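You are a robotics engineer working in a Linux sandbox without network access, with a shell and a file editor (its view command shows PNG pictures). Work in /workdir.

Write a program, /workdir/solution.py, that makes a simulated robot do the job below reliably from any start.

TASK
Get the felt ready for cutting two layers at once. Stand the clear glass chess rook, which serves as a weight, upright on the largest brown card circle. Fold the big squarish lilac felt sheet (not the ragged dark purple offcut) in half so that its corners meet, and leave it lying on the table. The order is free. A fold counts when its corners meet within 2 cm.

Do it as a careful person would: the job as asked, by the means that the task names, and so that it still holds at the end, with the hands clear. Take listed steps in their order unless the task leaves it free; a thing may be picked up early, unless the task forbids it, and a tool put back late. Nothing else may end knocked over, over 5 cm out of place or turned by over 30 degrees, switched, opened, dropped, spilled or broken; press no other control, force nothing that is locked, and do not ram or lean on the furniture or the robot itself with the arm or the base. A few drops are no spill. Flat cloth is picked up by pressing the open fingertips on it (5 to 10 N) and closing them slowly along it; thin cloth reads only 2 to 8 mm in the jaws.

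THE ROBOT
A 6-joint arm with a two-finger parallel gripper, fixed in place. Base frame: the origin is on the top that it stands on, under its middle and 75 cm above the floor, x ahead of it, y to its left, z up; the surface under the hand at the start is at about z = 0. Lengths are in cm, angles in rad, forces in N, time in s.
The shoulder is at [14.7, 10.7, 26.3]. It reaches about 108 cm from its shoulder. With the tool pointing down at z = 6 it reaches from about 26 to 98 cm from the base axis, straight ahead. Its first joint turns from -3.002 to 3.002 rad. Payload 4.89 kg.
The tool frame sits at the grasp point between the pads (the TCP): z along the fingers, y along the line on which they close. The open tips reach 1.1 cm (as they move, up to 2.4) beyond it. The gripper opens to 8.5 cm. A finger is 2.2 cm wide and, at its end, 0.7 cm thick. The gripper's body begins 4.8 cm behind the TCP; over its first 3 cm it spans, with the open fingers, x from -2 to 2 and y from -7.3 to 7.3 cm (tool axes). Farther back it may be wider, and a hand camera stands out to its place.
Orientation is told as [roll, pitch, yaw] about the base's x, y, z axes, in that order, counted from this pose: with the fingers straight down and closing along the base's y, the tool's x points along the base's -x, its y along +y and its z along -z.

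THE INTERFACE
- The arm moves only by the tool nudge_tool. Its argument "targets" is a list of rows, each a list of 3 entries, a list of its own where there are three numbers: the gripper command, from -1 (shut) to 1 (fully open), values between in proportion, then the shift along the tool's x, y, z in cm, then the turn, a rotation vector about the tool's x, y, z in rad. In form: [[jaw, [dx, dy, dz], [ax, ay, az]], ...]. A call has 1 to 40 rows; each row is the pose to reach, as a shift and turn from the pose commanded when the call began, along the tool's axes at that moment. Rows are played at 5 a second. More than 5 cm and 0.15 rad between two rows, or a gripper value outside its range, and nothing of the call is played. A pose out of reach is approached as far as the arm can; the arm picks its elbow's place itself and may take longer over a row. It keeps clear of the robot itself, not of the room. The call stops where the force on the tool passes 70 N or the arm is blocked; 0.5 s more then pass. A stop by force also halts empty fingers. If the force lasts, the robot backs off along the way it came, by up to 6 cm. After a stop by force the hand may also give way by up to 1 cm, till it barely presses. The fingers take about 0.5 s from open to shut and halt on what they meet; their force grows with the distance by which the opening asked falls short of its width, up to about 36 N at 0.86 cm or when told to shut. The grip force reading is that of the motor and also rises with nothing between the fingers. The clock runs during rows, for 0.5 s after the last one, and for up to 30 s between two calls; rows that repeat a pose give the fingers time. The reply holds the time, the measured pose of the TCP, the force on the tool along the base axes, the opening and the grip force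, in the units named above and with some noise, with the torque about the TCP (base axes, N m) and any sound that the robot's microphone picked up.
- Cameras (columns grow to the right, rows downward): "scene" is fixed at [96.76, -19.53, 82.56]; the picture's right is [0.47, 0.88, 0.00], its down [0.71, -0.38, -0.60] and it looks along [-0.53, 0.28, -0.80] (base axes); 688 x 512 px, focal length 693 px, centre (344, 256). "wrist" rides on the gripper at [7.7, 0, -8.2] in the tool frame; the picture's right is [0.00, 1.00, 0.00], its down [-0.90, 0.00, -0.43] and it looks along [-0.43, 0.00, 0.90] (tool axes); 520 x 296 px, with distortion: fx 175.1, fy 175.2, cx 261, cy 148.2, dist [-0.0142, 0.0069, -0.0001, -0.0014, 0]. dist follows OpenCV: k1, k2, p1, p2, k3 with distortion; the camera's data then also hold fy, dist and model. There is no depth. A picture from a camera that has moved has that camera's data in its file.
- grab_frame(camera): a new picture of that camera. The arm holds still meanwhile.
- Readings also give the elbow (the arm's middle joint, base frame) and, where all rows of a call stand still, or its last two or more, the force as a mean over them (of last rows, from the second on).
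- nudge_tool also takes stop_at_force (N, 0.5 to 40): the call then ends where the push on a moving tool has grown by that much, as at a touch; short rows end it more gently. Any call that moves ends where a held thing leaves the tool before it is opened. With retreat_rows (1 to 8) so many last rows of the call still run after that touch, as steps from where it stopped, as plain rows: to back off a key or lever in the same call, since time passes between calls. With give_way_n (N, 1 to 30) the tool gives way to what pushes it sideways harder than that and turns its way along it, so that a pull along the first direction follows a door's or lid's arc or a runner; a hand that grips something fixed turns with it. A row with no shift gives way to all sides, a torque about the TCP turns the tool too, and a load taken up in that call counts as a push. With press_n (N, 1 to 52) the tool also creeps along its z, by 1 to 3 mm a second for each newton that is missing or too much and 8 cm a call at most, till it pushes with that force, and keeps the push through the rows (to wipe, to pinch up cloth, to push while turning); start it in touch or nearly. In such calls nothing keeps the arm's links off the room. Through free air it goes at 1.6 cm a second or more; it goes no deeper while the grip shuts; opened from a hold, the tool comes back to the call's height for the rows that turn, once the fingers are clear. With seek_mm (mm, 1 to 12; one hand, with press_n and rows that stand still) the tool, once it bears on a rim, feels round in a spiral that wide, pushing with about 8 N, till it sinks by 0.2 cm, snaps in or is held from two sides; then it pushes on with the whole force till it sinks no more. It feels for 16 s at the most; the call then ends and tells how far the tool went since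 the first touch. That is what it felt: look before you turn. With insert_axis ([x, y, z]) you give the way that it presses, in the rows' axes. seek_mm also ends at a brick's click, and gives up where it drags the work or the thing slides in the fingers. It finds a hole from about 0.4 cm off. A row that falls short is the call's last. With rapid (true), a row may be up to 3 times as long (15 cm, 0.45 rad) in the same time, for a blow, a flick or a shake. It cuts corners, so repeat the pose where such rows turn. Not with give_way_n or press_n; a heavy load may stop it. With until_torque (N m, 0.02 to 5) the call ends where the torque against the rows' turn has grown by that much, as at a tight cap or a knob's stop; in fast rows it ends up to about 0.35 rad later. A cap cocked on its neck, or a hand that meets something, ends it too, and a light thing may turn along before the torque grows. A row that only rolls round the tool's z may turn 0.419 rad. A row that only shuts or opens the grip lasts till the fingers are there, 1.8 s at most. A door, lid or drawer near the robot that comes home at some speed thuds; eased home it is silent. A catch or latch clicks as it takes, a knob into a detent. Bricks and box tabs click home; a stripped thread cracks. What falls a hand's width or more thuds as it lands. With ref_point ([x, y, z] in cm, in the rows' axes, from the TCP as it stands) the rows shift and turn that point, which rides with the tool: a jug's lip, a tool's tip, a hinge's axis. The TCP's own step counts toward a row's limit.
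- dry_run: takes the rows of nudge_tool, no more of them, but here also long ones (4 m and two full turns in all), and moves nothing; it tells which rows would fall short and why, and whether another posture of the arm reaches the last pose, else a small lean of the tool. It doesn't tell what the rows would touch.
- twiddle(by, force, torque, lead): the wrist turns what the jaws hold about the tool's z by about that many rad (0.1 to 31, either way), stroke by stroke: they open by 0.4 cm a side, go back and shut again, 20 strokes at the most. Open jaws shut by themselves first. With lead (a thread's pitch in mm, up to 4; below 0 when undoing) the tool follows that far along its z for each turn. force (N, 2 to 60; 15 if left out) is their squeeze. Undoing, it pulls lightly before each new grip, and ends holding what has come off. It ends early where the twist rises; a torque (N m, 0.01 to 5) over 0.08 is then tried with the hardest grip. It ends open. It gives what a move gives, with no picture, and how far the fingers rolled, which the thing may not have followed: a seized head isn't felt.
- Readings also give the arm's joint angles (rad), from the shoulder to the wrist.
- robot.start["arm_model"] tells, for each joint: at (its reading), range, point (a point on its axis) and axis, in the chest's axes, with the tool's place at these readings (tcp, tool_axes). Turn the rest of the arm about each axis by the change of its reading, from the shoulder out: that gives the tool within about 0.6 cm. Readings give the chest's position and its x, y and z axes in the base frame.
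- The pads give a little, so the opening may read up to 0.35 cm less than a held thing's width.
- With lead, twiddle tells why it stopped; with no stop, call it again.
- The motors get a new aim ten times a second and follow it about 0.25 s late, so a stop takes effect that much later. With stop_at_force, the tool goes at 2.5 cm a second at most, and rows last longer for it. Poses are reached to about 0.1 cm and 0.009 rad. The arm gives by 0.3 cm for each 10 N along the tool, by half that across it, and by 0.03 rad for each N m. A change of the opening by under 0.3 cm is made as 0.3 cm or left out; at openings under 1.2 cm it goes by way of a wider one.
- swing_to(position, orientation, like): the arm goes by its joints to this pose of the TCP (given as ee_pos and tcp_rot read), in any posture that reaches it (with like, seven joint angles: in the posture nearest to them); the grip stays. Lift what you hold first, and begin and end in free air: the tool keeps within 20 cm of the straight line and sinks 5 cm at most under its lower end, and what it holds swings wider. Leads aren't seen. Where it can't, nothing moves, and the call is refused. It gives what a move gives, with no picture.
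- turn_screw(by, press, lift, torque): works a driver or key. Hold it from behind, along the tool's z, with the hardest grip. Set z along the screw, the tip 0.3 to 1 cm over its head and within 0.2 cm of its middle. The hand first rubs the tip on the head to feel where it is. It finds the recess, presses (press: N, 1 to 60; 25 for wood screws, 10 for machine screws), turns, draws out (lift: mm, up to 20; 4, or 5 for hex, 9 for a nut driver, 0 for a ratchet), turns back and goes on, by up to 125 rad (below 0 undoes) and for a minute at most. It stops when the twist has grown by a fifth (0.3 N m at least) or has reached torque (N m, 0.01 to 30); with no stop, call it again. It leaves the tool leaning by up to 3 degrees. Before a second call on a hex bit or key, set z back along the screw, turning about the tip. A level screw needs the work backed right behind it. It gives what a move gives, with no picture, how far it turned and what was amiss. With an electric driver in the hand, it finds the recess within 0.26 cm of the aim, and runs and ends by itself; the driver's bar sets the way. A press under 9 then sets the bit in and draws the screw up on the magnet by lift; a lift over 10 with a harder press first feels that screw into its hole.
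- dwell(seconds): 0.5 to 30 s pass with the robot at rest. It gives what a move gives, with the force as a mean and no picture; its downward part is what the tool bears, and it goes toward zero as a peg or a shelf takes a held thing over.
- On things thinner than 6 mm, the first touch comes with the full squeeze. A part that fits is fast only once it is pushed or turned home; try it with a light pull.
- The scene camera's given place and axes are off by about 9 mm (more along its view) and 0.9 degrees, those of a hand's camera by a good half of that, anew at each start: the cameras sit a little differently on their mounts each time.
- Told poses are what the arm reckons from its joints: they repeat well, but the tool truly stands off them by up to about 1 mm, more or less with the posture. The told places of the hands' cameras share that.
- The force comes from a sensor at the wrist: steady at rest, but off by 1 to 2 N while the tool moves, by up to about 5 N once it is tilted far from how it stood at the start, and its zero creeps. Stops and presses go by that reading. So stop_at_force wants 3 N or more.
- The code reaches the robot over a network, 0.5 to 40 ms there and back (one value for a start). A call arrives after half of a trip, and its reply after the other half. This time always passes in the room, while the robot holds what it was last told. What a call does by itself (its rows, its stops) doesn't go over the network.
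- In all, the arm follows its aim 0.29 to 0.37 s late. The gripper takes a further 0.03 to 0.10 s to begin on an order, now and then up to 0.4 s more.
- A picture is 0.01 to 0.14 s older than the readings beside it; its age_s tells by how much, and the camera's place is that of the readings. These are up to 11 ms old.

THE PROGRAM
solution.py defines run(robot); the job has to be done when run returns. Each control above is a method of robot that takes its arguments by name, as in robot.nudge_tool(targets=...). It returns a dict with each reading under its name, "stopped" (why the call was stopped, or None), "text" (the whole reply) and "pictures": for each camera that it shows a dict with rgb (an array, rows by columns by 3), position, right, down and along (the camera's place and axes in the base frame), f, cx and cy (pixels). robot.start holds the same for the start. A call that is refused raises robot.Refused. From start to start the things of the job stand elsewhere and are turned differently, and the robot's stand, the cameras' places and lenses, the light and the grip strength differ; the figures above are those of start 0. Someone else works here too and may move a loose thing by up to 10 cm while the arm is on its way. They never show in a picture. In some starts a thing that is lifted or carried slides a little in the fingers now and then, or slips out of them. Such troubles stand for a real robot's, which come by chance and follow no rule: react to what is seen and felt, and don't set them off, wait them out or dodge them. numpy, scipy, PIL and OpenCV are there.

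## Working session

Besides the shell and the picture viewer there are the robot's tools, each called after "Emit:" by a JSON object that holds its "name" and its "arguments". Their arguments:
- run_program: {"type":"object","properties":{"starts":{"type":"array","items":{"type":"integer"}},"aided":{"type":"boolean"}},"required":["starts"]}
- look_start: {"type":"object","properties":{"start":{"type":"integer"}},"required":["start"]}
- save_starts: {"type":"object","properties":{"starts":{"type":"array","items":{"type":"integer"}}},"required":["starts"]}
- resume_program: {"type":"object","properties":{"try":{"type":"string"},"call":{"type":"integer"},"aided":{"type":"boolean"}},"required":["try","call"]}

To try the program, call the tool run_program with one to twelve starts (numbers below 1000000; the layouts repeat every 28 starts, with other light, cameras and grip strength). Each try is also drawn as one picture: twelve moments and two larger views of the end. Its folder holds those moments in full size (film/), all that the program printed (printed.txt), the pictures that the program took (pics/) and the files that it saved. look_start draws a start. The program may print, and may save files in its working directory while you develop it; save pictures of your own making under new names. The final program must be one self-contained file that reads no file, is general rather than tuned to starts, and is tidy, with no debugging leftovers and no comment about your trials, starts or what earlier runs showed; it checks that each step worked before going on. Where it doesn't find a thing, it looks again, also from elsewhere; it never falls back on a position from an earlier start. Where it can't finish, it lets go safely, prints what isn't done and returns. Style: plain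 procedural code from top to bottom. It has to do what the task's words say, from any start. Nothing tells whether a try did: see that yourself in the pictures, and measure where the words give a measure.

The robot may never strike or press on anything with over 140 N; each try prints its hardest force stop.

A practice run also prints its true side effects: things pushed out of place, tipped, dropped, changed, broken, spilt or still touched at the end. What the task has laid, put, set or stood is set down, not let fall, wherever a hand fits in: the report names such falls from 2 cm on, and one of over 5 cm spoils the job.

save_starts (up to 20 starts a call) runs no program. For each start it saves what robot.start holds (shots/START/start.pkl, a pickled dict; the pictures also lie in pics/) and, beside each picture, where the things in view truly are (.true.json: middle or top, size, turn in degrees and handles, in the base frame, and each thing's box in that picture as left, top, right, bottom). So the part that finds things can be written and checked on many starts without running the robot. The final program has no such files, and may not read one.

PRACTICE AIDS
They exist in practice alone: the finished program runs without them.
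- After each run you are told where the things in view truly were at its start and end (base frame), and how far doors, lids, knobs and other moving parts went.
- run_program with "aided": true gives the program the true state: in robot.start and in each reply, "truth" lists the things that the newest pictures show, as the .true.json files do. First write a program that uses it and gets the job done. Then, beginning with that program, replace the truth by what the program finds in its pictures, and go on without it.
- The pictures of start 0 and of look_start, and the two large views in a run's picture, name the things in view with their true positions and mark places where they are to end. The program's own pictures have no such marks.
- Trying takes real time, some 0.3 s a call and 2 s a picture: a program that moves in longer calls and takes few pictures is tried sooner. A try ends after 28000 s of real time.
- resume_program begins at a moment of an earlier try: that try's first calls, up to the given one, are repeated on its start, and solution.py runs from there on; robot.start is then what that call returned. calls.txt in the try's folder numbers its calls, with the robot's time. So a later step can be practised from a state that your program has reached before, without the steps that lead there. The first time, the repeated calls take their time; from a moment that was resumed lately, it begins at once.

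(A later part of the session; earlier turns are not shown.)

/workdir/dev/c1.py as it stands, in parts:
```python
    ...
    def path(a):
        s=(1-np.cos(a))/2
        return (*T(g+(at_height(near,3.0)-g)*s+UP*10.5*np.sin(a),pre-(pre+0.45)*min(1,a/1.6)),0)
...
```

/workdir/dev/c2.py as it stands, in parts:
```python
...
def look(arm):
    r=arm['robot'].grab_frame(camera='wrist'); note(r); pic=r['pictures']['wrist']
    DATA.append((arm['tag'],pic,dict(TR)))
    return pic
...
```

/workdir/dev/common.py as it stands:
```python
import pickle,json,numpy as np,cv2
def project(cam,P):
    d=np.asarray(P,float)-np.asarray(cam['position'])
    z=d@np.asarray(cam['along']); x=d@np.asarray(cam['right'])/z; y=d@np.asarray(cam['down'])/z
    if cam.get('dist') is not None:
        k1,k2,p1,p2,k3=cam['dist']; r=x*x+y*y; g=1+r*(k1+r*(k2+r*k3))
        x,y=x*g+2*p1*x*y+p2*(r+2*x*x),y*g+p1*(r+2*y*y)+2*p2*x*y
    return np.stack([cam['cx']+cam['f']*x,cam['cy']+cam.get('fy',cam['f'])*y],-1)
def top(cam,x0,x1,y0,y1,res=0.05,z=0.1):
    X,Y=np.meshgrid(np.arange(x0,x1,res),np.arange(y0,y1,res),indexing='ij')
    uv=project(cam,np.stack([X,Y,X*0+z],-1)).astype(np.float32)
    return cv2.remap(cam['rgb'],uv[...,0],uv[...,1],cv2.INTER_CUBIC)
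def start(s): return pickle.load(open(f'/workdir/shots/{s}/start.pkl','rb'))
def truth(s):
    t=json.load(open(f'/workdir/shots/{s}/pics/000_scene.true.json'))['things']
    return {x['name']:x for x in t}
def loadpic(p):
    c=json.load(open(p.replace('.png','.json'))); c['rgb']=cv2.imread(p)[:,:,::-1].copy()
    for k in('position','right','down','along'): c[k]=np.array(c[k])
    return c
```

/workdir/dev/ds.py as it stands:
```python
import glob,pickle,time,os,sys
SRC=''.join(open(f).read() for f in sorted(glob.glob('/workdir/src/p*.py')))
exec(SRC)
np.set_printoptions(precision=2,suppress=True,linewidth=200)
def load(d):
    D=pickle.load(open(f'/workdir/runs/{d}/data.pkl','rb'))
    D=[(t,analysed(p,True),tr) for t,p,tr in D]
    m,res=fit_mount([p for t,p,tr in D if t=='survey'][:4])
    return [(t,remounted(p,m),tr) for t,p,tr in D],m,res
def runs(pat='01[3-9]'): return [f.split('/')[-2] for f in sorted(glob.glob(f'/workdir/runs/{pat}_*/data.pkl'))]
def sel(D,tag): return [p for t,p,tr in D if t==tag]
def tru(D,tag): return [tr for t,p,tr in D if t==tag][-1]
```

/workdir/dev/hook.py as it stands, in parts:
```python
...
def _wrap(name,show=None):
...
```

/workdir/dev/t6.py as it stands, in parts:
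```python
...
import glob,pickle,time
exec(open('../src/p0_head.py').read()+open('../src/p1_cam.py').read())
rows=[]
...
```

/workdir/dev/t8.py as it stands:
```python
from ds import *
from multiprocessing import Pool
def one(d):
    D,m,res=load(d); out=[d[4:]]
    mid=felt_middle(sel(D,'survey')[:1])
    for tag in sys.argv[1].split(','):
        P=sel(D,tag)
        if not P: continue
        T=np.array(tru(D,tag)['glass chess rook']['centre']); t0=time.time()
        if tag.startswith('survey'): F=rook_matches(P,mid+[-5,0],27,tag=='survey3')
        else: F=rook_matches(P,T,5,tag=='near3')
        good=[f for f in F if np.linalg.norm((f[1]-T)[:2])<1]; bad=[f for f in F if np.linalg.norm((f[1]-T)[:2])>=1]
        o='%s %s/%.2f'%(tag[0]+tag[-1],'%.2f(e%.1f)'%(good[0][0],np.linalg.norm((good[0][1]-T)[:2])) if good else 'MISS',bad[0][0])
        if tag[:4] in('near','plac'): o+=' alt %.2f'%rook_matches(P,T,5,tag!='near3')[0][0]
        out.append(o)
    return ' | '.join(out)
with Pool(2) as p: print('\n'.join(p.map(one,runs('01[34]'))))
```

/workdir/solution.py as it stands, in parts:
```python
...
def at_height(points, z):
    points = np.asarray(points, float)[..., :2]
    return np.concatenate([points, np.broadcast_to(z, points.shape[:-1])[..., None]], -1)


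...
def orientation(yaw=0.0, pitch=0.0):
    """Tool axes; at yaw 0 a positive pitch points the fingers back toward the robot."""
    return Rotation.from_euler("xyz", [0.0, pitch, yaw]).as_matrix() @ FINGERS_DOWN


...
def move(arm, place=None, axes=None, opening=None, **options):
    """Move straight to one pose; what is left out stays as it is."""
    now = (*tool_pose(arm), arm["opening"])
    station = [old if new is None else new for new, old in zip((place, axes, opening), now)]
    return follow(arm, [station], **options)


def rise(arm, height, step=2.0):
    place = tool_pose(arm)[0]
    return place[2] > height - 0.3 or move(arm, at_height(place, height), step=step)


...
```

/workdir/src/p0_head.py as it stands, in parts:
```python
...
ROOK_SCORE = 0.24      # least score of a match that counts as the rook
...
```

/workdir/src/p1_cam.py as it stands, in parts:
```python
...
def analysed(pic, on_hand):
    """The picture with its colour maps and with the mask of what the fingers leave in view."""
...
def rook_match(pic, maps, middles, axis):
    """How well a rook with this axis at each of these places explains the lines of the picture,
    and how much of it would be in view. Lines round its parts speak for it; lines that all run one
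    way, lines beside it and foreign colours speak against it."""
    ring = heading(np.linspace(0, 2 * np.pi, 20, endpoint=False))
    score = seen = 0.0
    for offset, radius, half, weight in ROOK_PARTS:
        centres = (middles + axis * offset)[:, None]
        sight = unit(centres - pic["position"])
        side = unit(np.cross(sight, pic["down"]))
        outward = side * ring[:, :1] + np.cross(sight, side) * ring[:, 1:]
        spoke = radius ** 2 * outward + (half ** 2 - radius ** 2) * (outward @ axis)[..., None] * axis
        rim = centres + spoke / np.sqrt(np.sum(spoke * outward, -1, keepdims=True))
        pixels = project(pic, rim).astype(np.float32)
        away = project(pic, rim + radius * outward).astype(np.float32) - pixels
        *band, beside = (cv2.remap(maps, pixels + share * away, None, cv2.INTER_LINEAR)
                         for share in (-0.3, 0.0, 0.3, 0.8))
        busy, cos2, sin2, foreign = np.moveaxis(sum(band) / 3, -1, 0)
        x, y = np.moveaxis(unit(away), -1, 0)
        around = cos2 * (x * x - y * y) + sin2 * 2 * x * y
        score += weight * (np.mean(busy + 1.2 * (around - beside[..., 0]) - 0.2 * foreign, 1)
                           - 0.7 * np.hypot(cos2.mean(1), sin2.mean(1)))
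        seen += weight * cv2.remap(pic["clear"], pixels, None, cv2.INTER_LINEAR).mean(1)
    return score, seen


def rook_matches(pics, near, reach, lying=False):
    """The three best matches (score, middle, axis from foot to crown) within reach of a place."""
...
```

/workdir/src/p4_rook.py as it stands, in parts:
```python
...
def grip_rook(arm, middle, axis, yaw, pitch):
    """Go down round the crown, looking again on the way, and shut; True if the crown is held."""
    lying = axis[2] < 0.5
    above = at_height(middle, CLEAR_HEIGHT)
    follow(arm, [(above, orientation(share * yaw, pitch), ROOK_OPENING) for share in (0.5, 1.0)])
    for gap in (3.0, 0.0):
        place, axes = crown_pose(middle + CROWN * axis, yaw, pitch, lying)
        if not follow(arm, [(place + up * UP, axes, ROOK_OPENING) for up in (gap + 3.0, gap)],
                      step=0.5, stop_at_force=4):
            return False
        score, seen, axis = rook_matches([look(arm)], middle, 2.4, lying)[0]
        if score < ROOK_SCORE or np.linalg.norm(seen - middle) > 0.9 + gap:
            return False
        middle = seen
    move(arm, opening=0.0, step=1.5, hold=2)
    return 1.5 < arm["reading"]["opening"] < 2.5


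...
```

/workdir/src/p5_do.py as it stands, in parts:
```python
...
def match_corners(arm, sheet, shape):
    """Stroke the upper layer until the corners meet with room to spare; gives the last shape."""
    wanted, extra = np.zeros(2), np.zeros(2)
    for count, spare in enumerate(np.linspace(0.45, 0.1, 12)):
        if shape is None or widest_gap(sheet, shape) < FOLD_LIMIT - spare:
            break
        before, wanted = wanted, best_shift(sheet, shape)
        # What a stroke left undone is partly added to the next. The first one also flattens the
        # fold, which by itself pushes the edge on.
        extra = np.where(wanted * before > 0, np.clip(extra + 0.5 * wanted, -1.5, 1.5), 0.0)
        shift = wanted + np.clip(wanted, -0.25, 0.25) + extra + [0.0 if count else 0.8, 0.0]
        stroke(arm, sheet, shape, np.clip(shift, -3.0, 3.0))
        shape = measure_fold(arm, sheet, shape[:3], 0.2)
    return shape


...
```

Emit:
{"name": "run_program", "arguments": {"starts": [19,20,21]}}

```text
start 19: the program ran to its end; ended at 169 s after 110 calls; force stops 0; side effects: none; picture: runs/015_start19/film.png
truly, at the start (base frame, cm): glass chess rook middle [55.3, 4.8, 2.6], turned -144.0 degrees; large card circle middle [40.0, 0.0, 0.0], its own corners [[34.3, -5.7, 0.0], [45.7, -5.7, 0.0], [45.7, 5.7, 0.0], [34.3, 5.7, 0.0]], 100% lying open; lilac felt sheet middle [66.9, 1.0, 0.1], its own corners [[55.9, -8.6, 0.1], [77.5, -10.8, 0.2], [80.1, 10.1, 0.1], [53.6, 9.4, 0.1]], 100% lying open; craft table top [41.0, -30.8, 0.0], turned 0.0 degrees; framed magnet board middle [32.0, -24.5, 6.4], turned 0.0 degrees; pencil pot middle [46.5, -16.0, 4.5], turned 0.0 degrees; brass pattern weight middle [38.1, -29.0, 0.5], turned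 14.0 degrees; thread spool middle [55.5, -20.7, 2.4], turned 0.0 degrees; thread spool middle [57.7, -16.3, 2.4], turned 0.0 degrees; thread spool middle [60.5, -20.7, 2.4], turned 0.0 degrees; pincushion middle [21.6, -31.1, 1.7], turned 0.0 degrees; wooden spool tray middle [61.0, -18.5, 1.1], turned 2.0 degrees; thread spool middle [62.7, -16.3, 2.4], turned 0.0 degrees; drawing compass middle [25.1, -39.9, 0.7], turned 0.0 degrees; thread spool middle [65.5, -20.7, 2.4], turned 0.0 degrees; wooden stuffing stick middle [54.7, -41.5, 0.9], turned -18.0 degrees
truly, at the end (base frame, cm): glass chess rook middle [39.9, -0.1, 2.5], turned -144.0 degrees; large card circle middle [40.0, 0.0, 0.0], its own corners [[34.3, -5.7, 0.0], [45.7, -5.7, 0.0], [45.7, 5.7, 0.0], [34.3, 5.7, 0.0]], 100% lying open; lilac felt sheet middle [61.6, 0.9, 1.0], its own corners [[57.0, -8.9, 0.1], [56.4, -10.2, 0.6], [55.2, 10.3, 0.4], [54.6, 9.1, 0.1]], 51% lying open; craft table top [41.0, -30.8, 0.0], turned 0.0 degrees; pencil pot middle [46.5, -16.0, 4.5], turned 0.0 degrees; framed magnet board middle [32.0, -24.5, 6.4], turned 0.0 degrees; thread spool middle [57.7, -16.3, 2.4], turned 0.0 degrees; thread spool middle [55.5, -20.7, 2.4], turned 0.0 degrees; thread spool middle [62.7, -16.3, 2.4], turned 0.0 degrees; brass pattern weight middle [38.1, -29.0, 0.5], turned 14.0 degrees; thread spool middle [60.5, -20.7, 2.4], turned 0.0 degrees; wooden spool tray middle [61.0, -18.5, 1.1], turned 2.0 degrees; thread spool middle [65.5, -20.7, 2.4], turned 0.0 degrees; pincushion middle [21.6, -31.1, 1.7], turned 0.0 degrees
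truly, parts that move: presser foot slides from 0 (shut) to 9 (open) mm: 0 at the start, 0 to 0 on the way, 0 at the end
cal 0.05 | R0.28/0.15@55.7,4.8 | R0.37@55.4,4.6 | R0.43 | R0.44 | grip True 2.05 | R0.50@40.0,-0.2 | oncard True | turn True | q1.00 [0.95 3.99] | st [-0.2  -1.95] | q1.00 [1.97 0.8 ] | st [0.55 0.65] | q1.00 [1.47 1.81] | st [ 0.12 -0.55] | q1.00 [1.7 1.3] | st [ 0.52 -0.  ] | q1.00 [1.75 1.22] | st [0.5 0.2] | q1.00 [1.63 1.5 ] | R0.48@39.9,-0.2 | oncard True | The rook stands on the large card circle.
The felt is folded; its corners meet within 1.6 cm.

start 20: the program ran to its end; ended at 151 s after 100 calls; force stops 0; side effects: none; picture: runs/015_start20/film.png
truly, at the start (base frame, cm): glass chess rook middle [74.4, 7.6, 2.6], turned -38.0 degrees; large card circle middle [40.0, 0.0, 0.0], its own corners [[34.3, -5.7, 0.0], [45.7, -5.7, 0.0], [45.7, 5.7, 0.0], [34.3, 5.7, 0.0]], 100% lying open; lilac felt sheet middle [67.0, 1.0, 0.1], its own corners [[56.0, -8.7, 0.1], [77.7, -10.7, 0.2], [80.0, 10.2, 0.1], [53.6, 9.3, 0.1]], 100% lying open; craft table top [41.0, -30.8, 0.0], turned 0.0 degrees; pencil pot middle [46.5, -16.0, 4.5], turned 0.0 degrees; thread spool middle [57.7, -16.3, 2.4], turned 0.0 degrees; thread spool middle [62.7, -16.3, 2.4], turned 0.0 degrees; thread spool middle [55.5, -20.7, 2.4], turned 0.0 degrees; wooden spool tray middle [61.0, -18.5, 1.1], turned 2.0 degrees; thread spool middle [60.5, -20.7, 2.4], turned 0.0 degrees; thread spool middle [65.5, -20.7, 2.4], turned 0.0 degrees
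truly, at the end (base frame, cm): glass chess rook middle [39.8, 0.0, 2.5], turned -27.0 degrees; large card circle middle [40.0, 0.0, 0.0], its own corners [[34.3, -5.7, 0.0], [45.7, -5.7, 0.0], [45.7, 5.7, 0.0], [34.3, 5.7, 0.0]], 100% lying open; lilac felt sheet middle [61.5, 0.9, 1.0], its own corners [[57.1, -9.1, 0.1], [56.5, -10.2, 0.7], [54.9, 10.2, 0.4], [54.3, 8.9, 0.1]], 51% lying open; craft table top [41.0, -30.8, 0.0], turned 0.0 degrees; pencil pot middle [46.5, -16.0, 4.5], turned 0.0 degrees; framed magnet board middle [32.0, -24.5, 6.4], turned 0.0 degrees; thread spool middle [57.7, -16.3, 2.4], turned 0.0 degrees; thread spool middle [55.5, -20.7, 2.4], turned 0.0 degrees; thread spool middle [62.7, -16.3, 2.4], turned 0.0 degrees; brass pattern weight middle [38.1, -29.0, 0.5], turned 14.0 degrees; thread spool middle [60.5, -20.7, 2.4], turned 0.0 degrees; wooden spool tray middle [61.0, -18.5, 1.1], turned 2.0 degrees; thread spool middle [65.5, -20.7, 2.4], turned 0.0 degrees; pincushion middle [21.6, -31.1, 1.7], turned 0.0 degrees
truly, parts that move: presser foot slides from 0 (shut) to 9 (open) mm: 0 at the start, 0 to 0 on the way, 0 at the end; needle bar slides from 0 (shut) to 28 (open) mm: 0 at the start, 0 to 0 on the way, 0 at the end
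cal 0.04 | R0.36/0.15@74.6,7.5 | R0.29@74.5,7.6 | L0.08@75.7,7.8 | R0.31 | R0.41 | grip True 2.04 | R0.49@39.9,-0.0 | oncard True | turn True | q1.00 [0.39 3.64] | st [-0.7 -1.4] | q1.00 [2.02 0.95] | st [0.55 0.55] | q1.00 [1.6  1.84] | st [ 0.25 -0.55] | q1.00 [1.84 1.23] | st [0.55 0.2 ] | q1.00 [1.62 1.58] | R0.44@40.0,0.0 | oncard True | The rook stands on the large card circle.
The felt is folded; its corners meet within 1.6 cm.

start 21: the program ran to its end; ended at 146 s after 98 calls; force stops 0; side effects: none; picture: runs/015_start21/film.png
truly, at the start (base frame, cm): glass chess rook middle [70.8, 0.0, 2.6], turned 141.0 degrees; large card circle middle [35.0, 5.0, 0.0], its own corners [[29.3, -0.7, 0.0], [40.7, -0.7, 0.0], [40.7, 10.7, 0.0], [29.3, 10.7, 0.0]], 100% lying open; lilac felt sheet middle [61.9, 5.9, 0.1], its own corners [[50.9, -3.5, 0.1], [72.5, -5.9, 0.2], [75.2, 15.0, 0.1], [48.7, 14.5, 0.1]], 100% lying open
truly, at the end (base frame, cm): glass chess rook middle [34.7, 4.9, 2.5], turned 141.0 degrees; large card circle middle [35.0, 5.0, 0.0], its own corners [[29.3, -0.7, 0.0], [40.7, -0.7, 0.0], [40.7, 10.7, 0.0], [29.3, 10.7, 0.0]], 100% lying open; lilac felt sheet middle [56.4, 6.0, 1.1], its own corners [[51.7, -3.7, 0.1], [51.1, -4.9, 0.5], [50.1, 15.6, 0.3], [49.5, 14.3, 0.1]], 51% lying open; pencil pot middle [41.5, -11.0, 4.5], turned 0.0 degrees; framed magnet board middle [27.0, -19.5, 6.4], turned 0.0 degrees; thread spool middle [52.7, -11.3, 2.4], turned 0.0 degrees; thread spool middle [50.5, -15.7, 2.4], turned 0.0 degrees; thread spool middle [57.7, -11.3, 2.4], turned 0.0 degrees; thread spool middle [55.5, -15.7, 2.4], turned 0.0 degrees; wooden spool tray middle [56.0, -13.5, 1.1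], turned 2.0 degrees; thread spool middle [60.5, -15.7, 2.4], turned 0.0 degrees; pincushion middle [16.6, -26.1, 1.7], turned 0.0 degrees
cal 0.05 | R0.24/0.21@70.7,-0.1 | R0.35@71.1,-0.1 | R0.53 | R0.52 | grip True 2.03 | R0.44@34.7,4.9 | oncard True | turn True | q1.00 [0.67 2.98] | st [-0.55 -1.05] | q1.00 [1.63 1.41] | st [-0. -0.] | q1.00 [1.62 1.36] | st [-0. -0.] | q1.00 [1.67 1.26] | st [0.2 0.1] | q1.00 [1.53 1.48] | R0.41@34.7,4.8 | oncard True | The rook stands on the large card circle.
The felt is folded; its corners meet within 1.5 cm.
```

View /workdir/runs/015_start19/film.png

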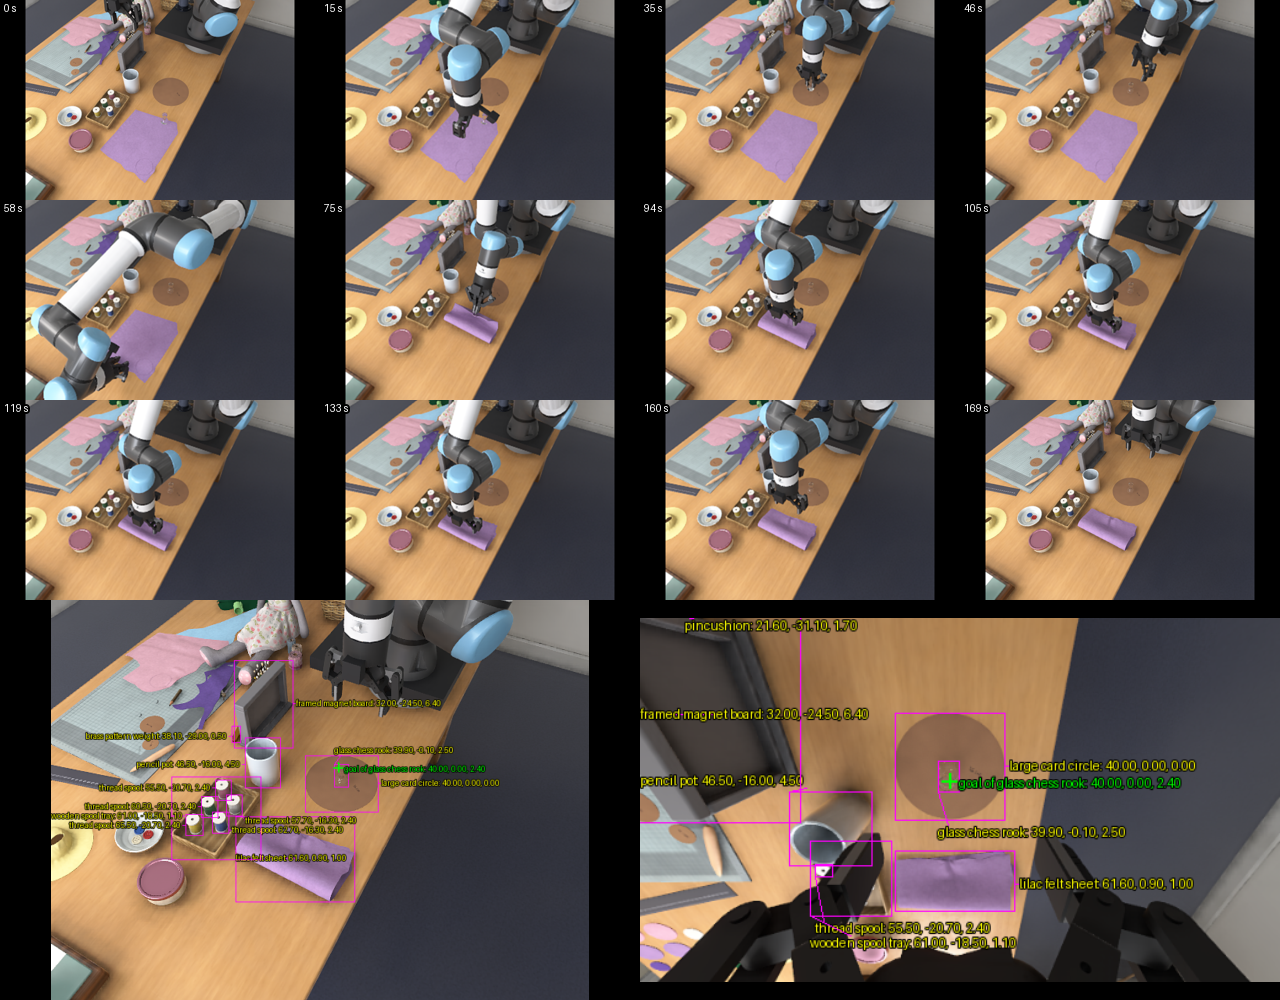

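```bash
cd /workdir; python3 - <<'E'
s=open('src/p5_do.py').read()
s=s.replace("np.linspace(0.45, 0.1, 12)","np.linspace(0.36, 0.1, 12)")
open('src/p5_do.py','w').write(s)
import sys; sys.path.insert(0,'dev')
from common import start
print({s:start(s)['ee_pos'][0] for s in (22,23,24,25,26,27)})
open('dev/keys.py','w').write('KEYS=%r\n'%{round(start(s)['ee_pos'][0]+100*start(s)['ee_pos'][1],2):s for s in list(range(28))+list(range(100,120))})
E
cat > dev/inject.py <<'E'

_wrap('carry_rook')
_follow=follow; DONE=set(); CASE={}
def follow(arm,st,*a,**k):
    if not CASE:
        e=arm['robot'].start['ee_pos']; CASE.update(CASES[KEYS[min(KEYS,key=lambda x:abs(x-e[0]-100*e[1]))]]); print(CASE)
    if STACK[-1]=='carry_rook' and len(st)>=3 and 'top' in CASE and 'top' not in DONE:
        DONE.add('top'); x,y,yaw,pitch=CASE['top']; g=st[-1][0][:2]+[x,y]
        rise(arm,6.2); move(arm,at_height(g,6.2),orientation(yaw,0)); move(arm,axes=orientation(yaw,pitch)); return False
    if STACK[-1]=='turn_over' and len(st)>20 and 'lose' in CASE and 'lose' not in DONE:
        DONE.add('lose'); _follow(arm,st[:CASE['lose']],*a,**k); return False
    return _follow(arm,st,*a,**k)
E
(cat src/p*.py dev/hook.py dev/keys.py; echo "CASES={22:dict(top=(20,0,0.3,0.9),lose=10),23:dict(top=(9,0,1.3,0.9),lose=16),24:dict(top=(26,0,2.4,0.85),lose=19),25:dict(top=(3,2,-0.9,0.9),lose=23)}"; cat dev/inject.py) > solution.py
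```

```text
{22: 49.51, 23: 45.38, 24: 61.25, 25: 56.79, 26: 49.18, 27: 58.63}
```

Emit:
{"name": "run_program", "arguments": {"starts": [22,23,24,25], "aided": true}}

```text
start 22: the program ran to its end; ended at 230 s after 140 calls; force stops 0; side effects: none; picture: runs/016_start22/film.png
truly, at the start (base frame, cm): glass chess rook middle [57.9, 5.4, 2.6], turned -123.0 degrees; large card circle middle [35.0, 0.0, 0.0], its own corners [[29.3, -5.7, 0.0], [40.7, -5.7, 0.0], [40.7, 5.7, 0.0], [29.3, 5.7, 0.0]], 100% lying open; lilac felt sheet middle [62.2, 1.1, 0.1], its own corners [[51.1, -8.3, 0.1], [72.6, -10.8, 0.2], [75.5, 10.1, 0.1], [49.0, 9.6, 0.1]], 100% lying open
truly, at the end (base frame, cm): glass chess rook middle [34.8, -0.1, 2.5], turned 76.0 degrees; large card circle middle [35.0, 0.0, 0.0], its own corners [[29.3, -5.7, 0.0], [40.7, -5.7, 0.0], [40.7, 5.7, 0.0], [29.3, 5.7, 0.0]], 100% lying open; lilac felt sheet middle [57.7, 1.2, 1.0], its own corners [[52.9, -8.4, 0.1], [52.1, -9.7, 0.7], [51.3, 10.7, 0.3], [51.0, 9.6, 0.1]], 52% lying open; pencil pot middle [41.5, -16.0, 4.5], turned 0.0 degrees; thread spool middle [52.7, -16.3, 2.4], turned 0.0 degrees; framed magnet board middle [27.0, -24.5, 6.4], turned 0.0 degrees; thread spool middle [50.5, -20.7, 2.4], turned 0.0 degrees; thread spool middle [57.7, -16.3, 2.4], turned 0.0 degrees; thread spool middle [55.5, -20.7, 2.4], turned 0.0 degrees; wooden spool tray middle [56.0, -18.5, 1.1], turned 2.0 degrees; thread spool middle [60.5, -20.7, 2.4], turned 0.0 degrees
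truly, parts that move: presser foot slides from 0 (shut) to 9 (open) mm: 0 at the start, 0 to 0 on the way, 0 at the end
{'top': (20, 0, 0.3, 0.9), 'lose': 10}
cal 0.04 | R0.53/0.21@58.0,5.2 | R0.62@58.1,5.3 | R0.49 | R0.71 | grip True 2.04 | R0.20@33.8,3.5 | L0.16@34.1,3.2 | oncard False | R0.12/0.11@50.5,-21.0 | L0.33/0.16@54.4,-0.4 | R0.16@53.4,-0.6 | L0.52@54.5,-0.5 | L0.49 | L0.44 | grip True 2.11 | R0.46@34.9,-0.2 | oncard True | turn False | turn True | q1.00 [0.64 2.9 ] | st [-0.5  -1.05] | q1.00 [1.89 0.99] | st [0.75 0.4 ] | q1.00 [1.82 1.62] | st [ 1.22 -0.6 ] | q1.00 [1.8 1. ] | st [1.25 0.3 ] | q1.00 [1.67 1.31] | R0.49@34.8,-0.1 | oncard True | The rook stands on the large card circle.
The felt is folded; its corners meet within 1.7 cm.

start 23: the program ran to its end; ended at 237 s after 143 calls; force stops 0; side effects: none; picture: runs/016_start23/film.png
truly, at the start (base frame, cm): glass chess rook middle [58.3, 7.0, 2.6], turned -86.0 degrees; large card circle middle [40.0, 0.0, 0.0], its own corners [[34.3, -5.7, 0.0], [45.7, -5.7, 0.0], [45.7, 5.7, 0.0], [34.3, 5.7, 0.0]], 100% lying open; lilac felt sheet middle [67.0, 1.1, 0.1], its own corners [[56.0, -8.3, 0.1], [77.5, -10.8, 0.2], [80.3, 10.1, 0.1], [53.8, 9.7, 0.1]], 100% lying open; pencil pot middle [46.5, -16.0, 4.5], turned 0.0 degrees; thread spool middle [57.7, -16.3, 2.4], turned 0.0 degrees; thread spool middle [62.7, -16.3, 2.4], turned 0.0 degrees; thread spool middle [55.5, -20.7, 2.4], turned 0.0 degrees; wooden spool tray middle [61.0, -18.5, 1.1], turned 2.0 degrees
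truly, at the end (base frame, cm): glass chess rook middle [40.1, 0.0, 2.5], turned 91.0 degrees; large card circle middle [40.0, 0.1, 0.0], its own corners [[34.2, -5.6, 0.0], [45.7, -5.6, 0.0], [45.7, 5.9, 0.0], [34.2, 5.8, 0.0]], 100% lying open; lilac felt sheet middle [63.3, 1.5, 1.1], its own corners [[57.9, -7.9, 0.1], [57.6, -9.2, 0.8], [57.7, 11.3, 0.5], [56.7, 10.1, 0.1]], 51% lying open; pencil pot middle [46.5, -16.0, 4.5], turned 0.0 degrees; framed magnet board middle [32.0, -24.5, 6.4], turned 0.0 degrees; thread spool middle [57.7, -16.3, 2.4], turned 0.0 degrees; thread spool middle [55.5, -20.7, 2.4], turned 0.0 degrees; thread spool middle [62.7, -16.3, 2.4], turned 0.0 degrees; wooden spool tray middle [61.0, -18.5, 1.1], turned 2.0 degrees; thread spool middle [60.5, -20.7, 2.4], turned 0.0 degrees; thread spool middle [65.5, -20.7, 2.4], turned 0.0 degrees
{'top': (9, 0, 1.3, 0.9), 'lose': 16}
cal 0.05 | R0.42/0.14@58.4,7.1 | R0.51@58.2,7.1 | R0.50 | R0.60 | grip True 2.04 | R0.13@38.2,4.2 | L0.09@39.0,3.1 | oncard False | R0.16/0.10@55.4,-20.7 | L0.39/0.15@48.9,0.6 | R0.08@48.9,-1.3 | L0.32@48.9,0.7 | L0.52 | L0.60 | grip True 2.07 | R0.46@40.1,0.1 | oncard True | turn False | turn True | q0.98 [2.07 3.22] | st [-1.55 -0.4 ] | q0.99 [2.13 0.51] | st [0.5 0.9] | q1.00 [1.49 1.92] | st [-0.75 -0.3 ] | q0.99 [1.54 1.72] | st [-0.7  -0.25] | q0.99 [1.56 1.63] | R0.50@40.0,0.0 | oncard True | The rook stands on the large card circle.
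The felt is folded; its corners meet within 1.6 cm.

start 24: the program ran to its end; ended at 293 s after 177 calls; force stops 0; side effects: glass rook tipped; picture: runs/016_start24/film.png
truly, at the start (base frame, cm): glass chess rook middle [69.9, -0.4, 2.6], turned 73.0 degrees; large card circle middle [40.0, 0.0, 0.0], its own corners [[34.3, -5.7, 0.0], [45.7, -5.7, 0.0], [45.7, 5.7, 0.0], [34.3, 5.7, 0.0]], 100% lying open; lilac felt sheet middle [67.0, 1.0, 0.1], its own corners [[56.0, -8.6, 0.1], [77.7, -10.6, 0.2], [80.1, 10.2, 0.1], [53.6, 9.4, 0.1]], 100% lying open; craft table top [41.0, -30.8, 0.0], turned 0.0 degrees; thread spool middle [62.7, -16.3, 2.4], turned 0.0 degrees; thread spool middle [57.7, -16.3, 2.4], turned 0.0 degrees; pencil pot middle [46.5, -16.0, 4.5], turned 0.0 degrees; wooden spool tray middle [61.0, -18.5, 1.1], turned 2.0 degrees; thread spool middle [60.5, -20.7, 2.4], turned 0.0 degrees; thread spool middle [65.5, -20.7, 2.4], turned 0.0 degrees; thread spool middle [55.5, -20.7, 2.4], turned 0.0 degrees; button tin lid middle [78.5, -18.0, 3.6], turned 0.0 degrees; button tin middle [78.5, -18.0, 1.9], turned 0.0 degrees; button middle [71.3, -28.3, 0.9], turned 30.0 degrees; button dish middle [72.0, -29.5, 1.2], turned 0.0 degrees; button middle [73.4, -29.5, 0.9], turned 0.0 degrees
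truly, at the end (base frame, cm): glass chess rook middle [65.8, -0.1, 1.4], turned -123.0 degrees; large card circle middle [40.0, 0.0, 0.0], its own corners [[34.3, -5.7, 0.0], [45.7, -5.7, 0.0], [45.7, 5.7, 0.0], [34.3, 5.7, 0.0]], 100% lying open; lilac felt sheet middle [67.0, 1.0, 0.1], its own corners [[56.0, -8.6, 0.1], [77.7, -10.6, 0.2], [80.1, 10.2, 0.1], [53.6, 9.4, 0.1]], 100% lying open; craft table top [41.0, -30.8, 0.0], turned 0.0 degrees; pencil pot middle [46.5, -16.0, 4.5], turned 0.0 degrees; framed magnet board middle [32.0, -24.5, 6.4], turned 0.0 degrees; thread spool middle [57.7, -16.3, 2.4], turned 0.0 degrees; thread spool middle [55.5, -20.7, 2.4], turned 0.0 degrees; thread spool middle [62.7, -16.3, 2.4], turned 0.0 degrees; thread spool middle [60.5, -20.7, 2.4], turned 0.0 degrees; wooden spool tray middle [61.0, -18.5, 1.1], turned 2.0 degrees; thread spool middle [65.5, -20.7, 2.4], turned 0.0 degrees; pincushion middle [21.6, -31.1, 1.7], turned 0.0 degrees
truly, parts that move: presser foot lever turns from 0 (shut) to 60 (open) degrees: 0 at the start, 0 to 0 on the way, 0 at the end; presser foot slides from 0 (shut) to 9 (open) mm: 0 at the start, 0 to 0 on the way, 0 at the end; needle bar slides from 0 (shut) to 28 (open) mm: 0 at the start, 0 to 0 on the way, 0 at the end
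{'top': (26, 0, 2.4, 0.85), 'lose': 19}
cal 0.04 | R0.41/0.12@70.0,-0.3 | R0.51@70.1,-0.4 | R0.51 | R0.66 | grip True 2.05 | R0.15@38.4,4.2 | L0.12@40.9,2.9 | oncard False | R0.15/0.08@55.4,-20.6 | L0.39/0.20@65.9,-0.1 | R0.11@65.1,0.6 | L0.44@66.0,-0.1 | L0.54 | L0.31 | grip False 5.47 | R0.16@38.2,4.2 | L0.12@38.7,3.6 | oncard False | R0.13/0.09@63.9,1.4 | L0.41/0.22@65.8,-0.1 | R0.12@65.2,0.7 | L0.44@65.9,-0.1 | L0.52 | L0.28 | grip False 5.47 | R0.14@38.3,4.2 | L0.13@40.9,2.8 | oncard False | R0.17/0.10@55.5,-20.5 | R0.33@57.7,-16.0 | L0.07@55.9,-15.9 | R0.39 | R0.27 | grip False 2.69 | R0.14@38.3,4.4 | L0.13@40.9,3.1 | oncard False | R0.31/0.26@63.0,-16.3 | R0.15@60.4,-20.8 | L0.03@68.4,-21.1 | R0.19@55.4,-20.8 | L0.06@62.5,-15.9 | L0.39/0.19@65.9,-0.1 | R0.12@67.6,-1.0 | L0.41@65.9,-0.0 | L0.56 | L0.30 | grip False 5.47 | R0.15@38.3,4.2 | L0.12@40.8,2.8 | oncard False | R0.12/0.09@55.3,-20.6 | L0.33/0.18@65.9,-0.1 | R0.14@65.0,0.9 | L0.43@65.7,0.1 | L0.53 | L0.31 | grip False 5.47 | R0.15@38.4,4.2 | L0.12@40.9,3.1 | oncard False | Not done: the rook is not standing on the large card circle.
Not done: the felt is not folded with its corners meeting.

start 25: the program ran to its end; ended at 230 s after 134 calls; force stops 0; side effects: none; picture: runs/016_start25/film.png
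truly, at the start (base frame, cm): glass chess rook middle [75.2, 8.3, 2.6], turned 75.0 degrees; large card circle middle [40.0, 0.0, 0.0], its own corners [[34.3, -5.7, 0.0], [45.7, -5.7, 0.0], [45.7, 5.7, 0.0], [34.3, 5.7, 0.0]], 100% lying open; lilac felt sheet middle [66.9, 0.9, 0.1], its own corners [[55.9, -8.7, 0.1], [77.5, -10.8, 0.2], [80.0, 10.1, 0.1], [53.5, 9.3, 0.1]], 100% lying open; thread spool middle [57.7, -16.3, 2.4], turned 0.0 degrees; pencil pot middle [46.5, -16.0, 4.5], turned 0.0 degrees; thread spool middle [62.7, -16.3, 2.4], turned 0.0 degrees
truly, at the end (base frame, cm): glass chess rook middle [39.9, 0.6, 2.5], turned -109.0 degrees; large card circle middle [40.0, 0.0, 0.0], its own corners [[34.3, -5.7, 0.0], [45.7, -5.7, 0.0], [45.7, 5.7, 0.0], [34.3, 5.7, 0.0]], 100% lying open; lilac felt sheet middle [62.7, 1.2, 1.1], its own corners [[57.9, -8.6, 0.1], [57.4, -9.7, 0.8], [56.6, 10.8, 0.3], [55.7, 9.5, 0.1]], 51% lying open; pencil pot middle [46.5, -16.0, 4.5], turned 0.0 degrees; framed magnet board middle [32.0, -24.5, 6.4], turned 0.0 degrees; thread spool middle [57.7, -16.3, 2.4], turned 0.0 degrees; thread spool middle [55.5, -20.7, 2.4], turned 0.0 degrees; thread spool middle [62.7, -16.3, 2.4], turned 0.0 degrees; thread spool middle [60.5, -20.7, 2.4], turned 0.0 degrees; wooden spool tray middle [61.0, -18.5, 1.1], turned 2.0 degrees; thread spool middle [65.5, -20.7, 2.4], turned 0.0 degrees; pincushion middle [21.6, -31.1, 1.7], turned 0.0 degrees
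truly, parts that move: presser foot slides from 0 (shut) to 9 (open) mm: 0 at the start, 0 to 0 on the way, 0 at the end; needle bar slides from 0 (shut) to 28 (open) mm: 0 at the start, 0 to 0 on the way, 0 at the end
{'top': (3, 2, -0.9, 0.9), 'lose': 23}
cal 0.05 | R0.38/0.12@75.1,8.5 | R0.40@75.2,8.4 | R0.42 | R0.55 | grip True 2.00 | R0.16@39.3,4.6 | L0.39@42.5,2.2 | oncard False | R0.14/0.11@41.5,3.3 | L0.44/0.14@42.9,2.1 | R0.15@41.5,3.5 | L0.37@42.8,2.1 | L0.50 | L0.54 | grip True 2.12 | R0.51@39.8,0.6 | oncard True | turn False | turn True | q1.00 [1.17 2.95] | st [-1.  -0.8] | q1.00 [1.9  0.77] | st [0.6  0.65] | q1.00 [1.37 1.79] | st [-0.3  -0.55] | q1.00 [1.42 1.64] | R0.53@39.8,0.6 | oncard True | The rook stands on the large card circle.
The felt is folded; its corners meet within 1.6 cm.
```

```bash
cd /workdir/dev; cat > sh6.py <<'E'
from ds import *
L=pickle.load(open('../runs/016_start24/looks.pkl','rb'))
g=[i for i,(t,p) in enumerate(L) if t.endswith('grip_rook')]; print(g)
idx=[g[2],g[3],g[6]-2,g[6]-1,g[6],g[7]]
ims=[L[i][1]['rgb'][:,:,::-1] for i in idx]
cv2.imwrite('a.png',np.vstack([np.hstack(ims[:3]),np.hstack(ims[3:])]))
for i in g[2:4]: print(rook_matches([analysed(L[i][1],True)],np.array([65.9,-.1]),2.4,True)[0])
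E
python3 sh6.py
```

```text
[7, 8, 18, 19, 29, 30, 40, 41, 55, 56, 66, 67]
(np.float32(0.5435113), array([65.9 , -0.04,  1.35]), array([-0.86,  0.5 , -0.1 ]))
(np.float32(0.3097646), array([63.5 , -0.7 ,  1.35]), array([ 0.49,  0.87, -0.1 ]))
```

View /workdir/dev/a.png

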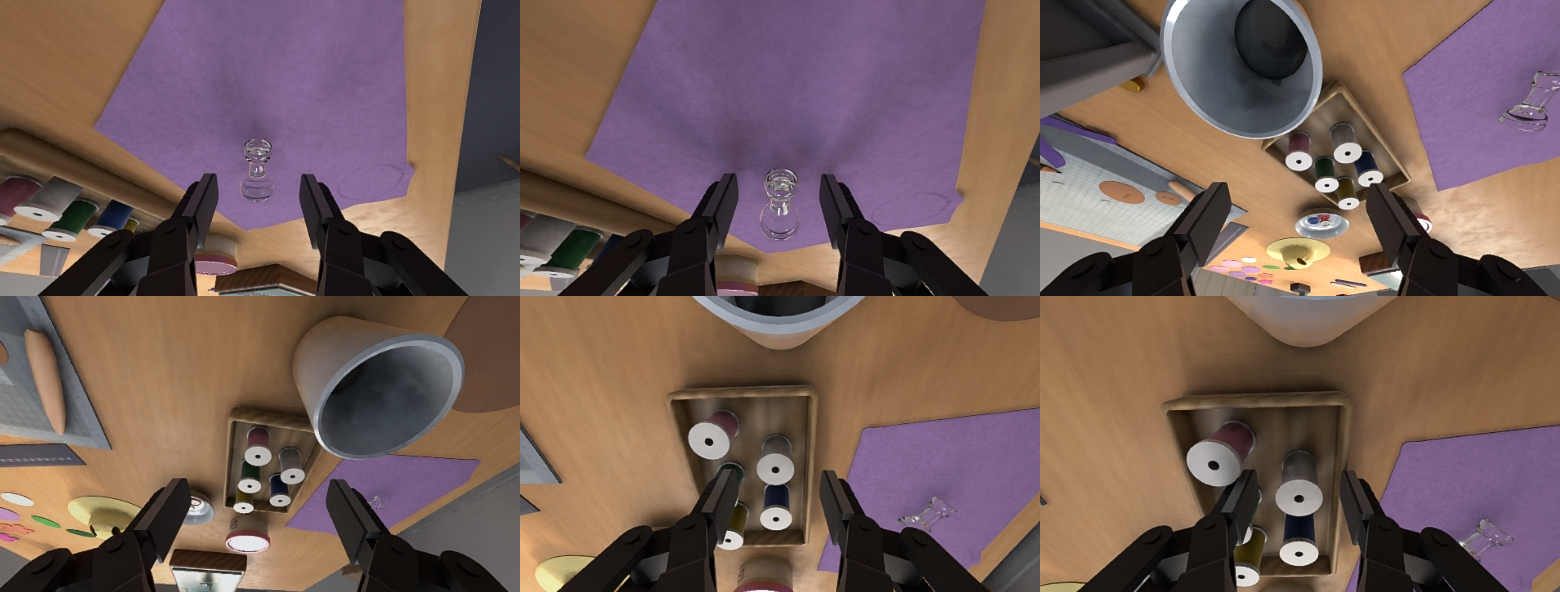

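```bash
cd /workdir; python3 - <<'E'
s=open('src/p1_cam.py').read()
s=s.replace('''        score += weight * (np.mean(busy + 1.2 * (around - beside[..., 0]) - 0.2 * foreign, 1)
                           - 0.7 * np.hypot(cos2.mean(1), sin2.mean(1)))
''','''        score += weight * (np.mean(busy + 1.2 * (around - beside[..., 0]), 1)
                           - 0.7 * np.hypot(cos2.mean(1), sin2.mean(1))
                           - 0.8 * band[0][..., 3].mean(1) ** 2)
''').replace("busy, cos2, sin2, foreign = np","busy, cos2, sin2, _ = np")
open('src/p1_cam.py','w').write(s)
s=open('src/p4_rook.py').read()
s=s.replace('''        score, seen, axis = rook_matches([look(arm)], middle, 2.4, lying)[0]
        if score < ROOK_SCORE or np.linalg.norm(seen - middle) > 0.9 + gap:
            return False
        middle = seen
''','''        score, middle, _ = rook_matches([look(arm)], middle, 0.0 if lying else gap, lying)[0]
        if score < ROOK_SCORE:
            return False
''')
open('src/p4_rook.py','w').write(s)
E
cd dev; cat > t9.py <<'E'
from ds import *
from multiprocessing import Pool
from common import truth
L=pickle.load(open('../runs/016_start24/looks.pkl','rb')); A=lambda I:[analysed(L[i][1],True) for i in I]
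for I in ([38,39],[40],[41]): print(I,rook_matches(A(I),np.array([58,-17.]),5)[0][:2])
print(rook_matches(A([19]),np.array([65.9,-.05]),0,True)[0])
def one(d):
    D,m,res=load(d); c=np.array(tru(D,'survey')['wooden spool tray']['centre'])
    S=[rook_matches([p],c,8)[0][0] for t,p,tr in D if t[:4] in('fold','surv','flat')][:12]
    return '%s %.2f'%(d[9:],max(S))
with Pool(2) as p: print('single-view best on tray:',p.map(one,runs('01[34]')))
E
export OMP_NUM_THREADS=1; python3 t9.py; python3 t8.py survey,survey2,near,near2,near3,placed | sed 's/0\././g'
```

```text
[38, 39] (np.float32(-0.0004613985), array([ 60.14, -20.4 ,   2.55]))
[40] (np.float32(0.15656045), array([ 53.25, -14.59,   2.55]))
[41] (np.float32(0.16663416), array([ 57.59, -15.81,   2.55]))
(np.float32(0.34170696), array([65.84, -0.05,  1.35]), array([-0.77,  0.64, -0.1 ]))
single-view best on tray: ['0 0.29', '1 0.28', '10 0.29', '2 0.27', '7 0.25', '9 0.23', '11 0.33', '12 0.22', '13 0.39', '14 0.26', '15 0.33', '16 0.33', '17 0.22', '18 0.28']
start0 | sy .35(e.1)/.02 | nr .45(e.1)/-.01 alt .13 | pd .42(e.3)/.04 alt .14
start1 | sy .49(e.1)/.06 | nr .54(e.1)/.07 alt .18 | pd .56(e.1)/.05 alt .20
start10 | sy .45(e.2)/.07 | nr .50(e.2)/-.01 alt .13 | pd .45(e.2)/.05 alt .19
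start2 | sy .49(e.1)/.04 | nr .49(e.1)/.06 alt .19 | pd .56(e.0)/.06 alt .20
start7 | sy .29(e.1)/.07 | nr .34(e.0)/.03 alt .09 | pd .47(e.2)/.09 alt .19
start9 | sy .35(e.1)/.03 | nr .36(e.2)/.02 alt .12 | pd .29(e.2)/.03 alt .12
start11 | sy .25(e.2)/.06 | s2 .37(e.1)/.03 | nr .41(e.1)/.03 alt .20 | n2 .35(e.2)/-.01 alt .06 | n3 .42(e.1)/.15 alt .16
start12 | sy .41(e.1)/.03 | s2 .38(e.1)/.03 | nr .51(e.3)/.03 alt .18 | n2 .31(e.2)/.02 alt .01 | n3 .44(e.1)/.17 alt .18
start13 | sy .31(e.1)/.04 | s2 .33(e.1)/.03 | nr .50(e.2)/.02 alt .24 | n2 .37(e.2)/-.01 alt .11 | n3 .36(e.1)/.15 alt .12
start14 | sy .34(e.2)/.02 | s2 .38(e.2)/.02 | nr .46(e.1)/.02 alt .10 | n2 .47(e.1)/.04 alt .14 | n3 .46(e.2)/.18 alt .23
start15 | sy .33(e.2)/.02 | s2 .35(e.2)/.03 | nr .41(e.2)/.04 alt .09 | n2 .44(e.2)/.02 alt .13 | n3 .52(e.2)/.21 alt .16
start16 | sy .47(e.3)/.03 | s2 .42(e.3)/.03 | nr .54(e.2)/-.01 alt .24 | n2 .50(e.3)/.02 alt .14 | n3 .44(e.2)/.18 alt .18
start17 | sy .27(e.3)/.02 | s2 .50(e.0)/.02 | nr .40(e.3)/.04 alt .08 | n2 .44(e.2)/-.03 alt .07 | n3 .38(e.2)/.15 alt .09
start18 | sy .41(e.1)/.02 | s2 .36(e.3)/.02 | nr .56(e.3)/.01 alt .26 | n2 .47(e.2)/-.03 alt .15 | n3 .47(e.2)/.17 alt .19
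```

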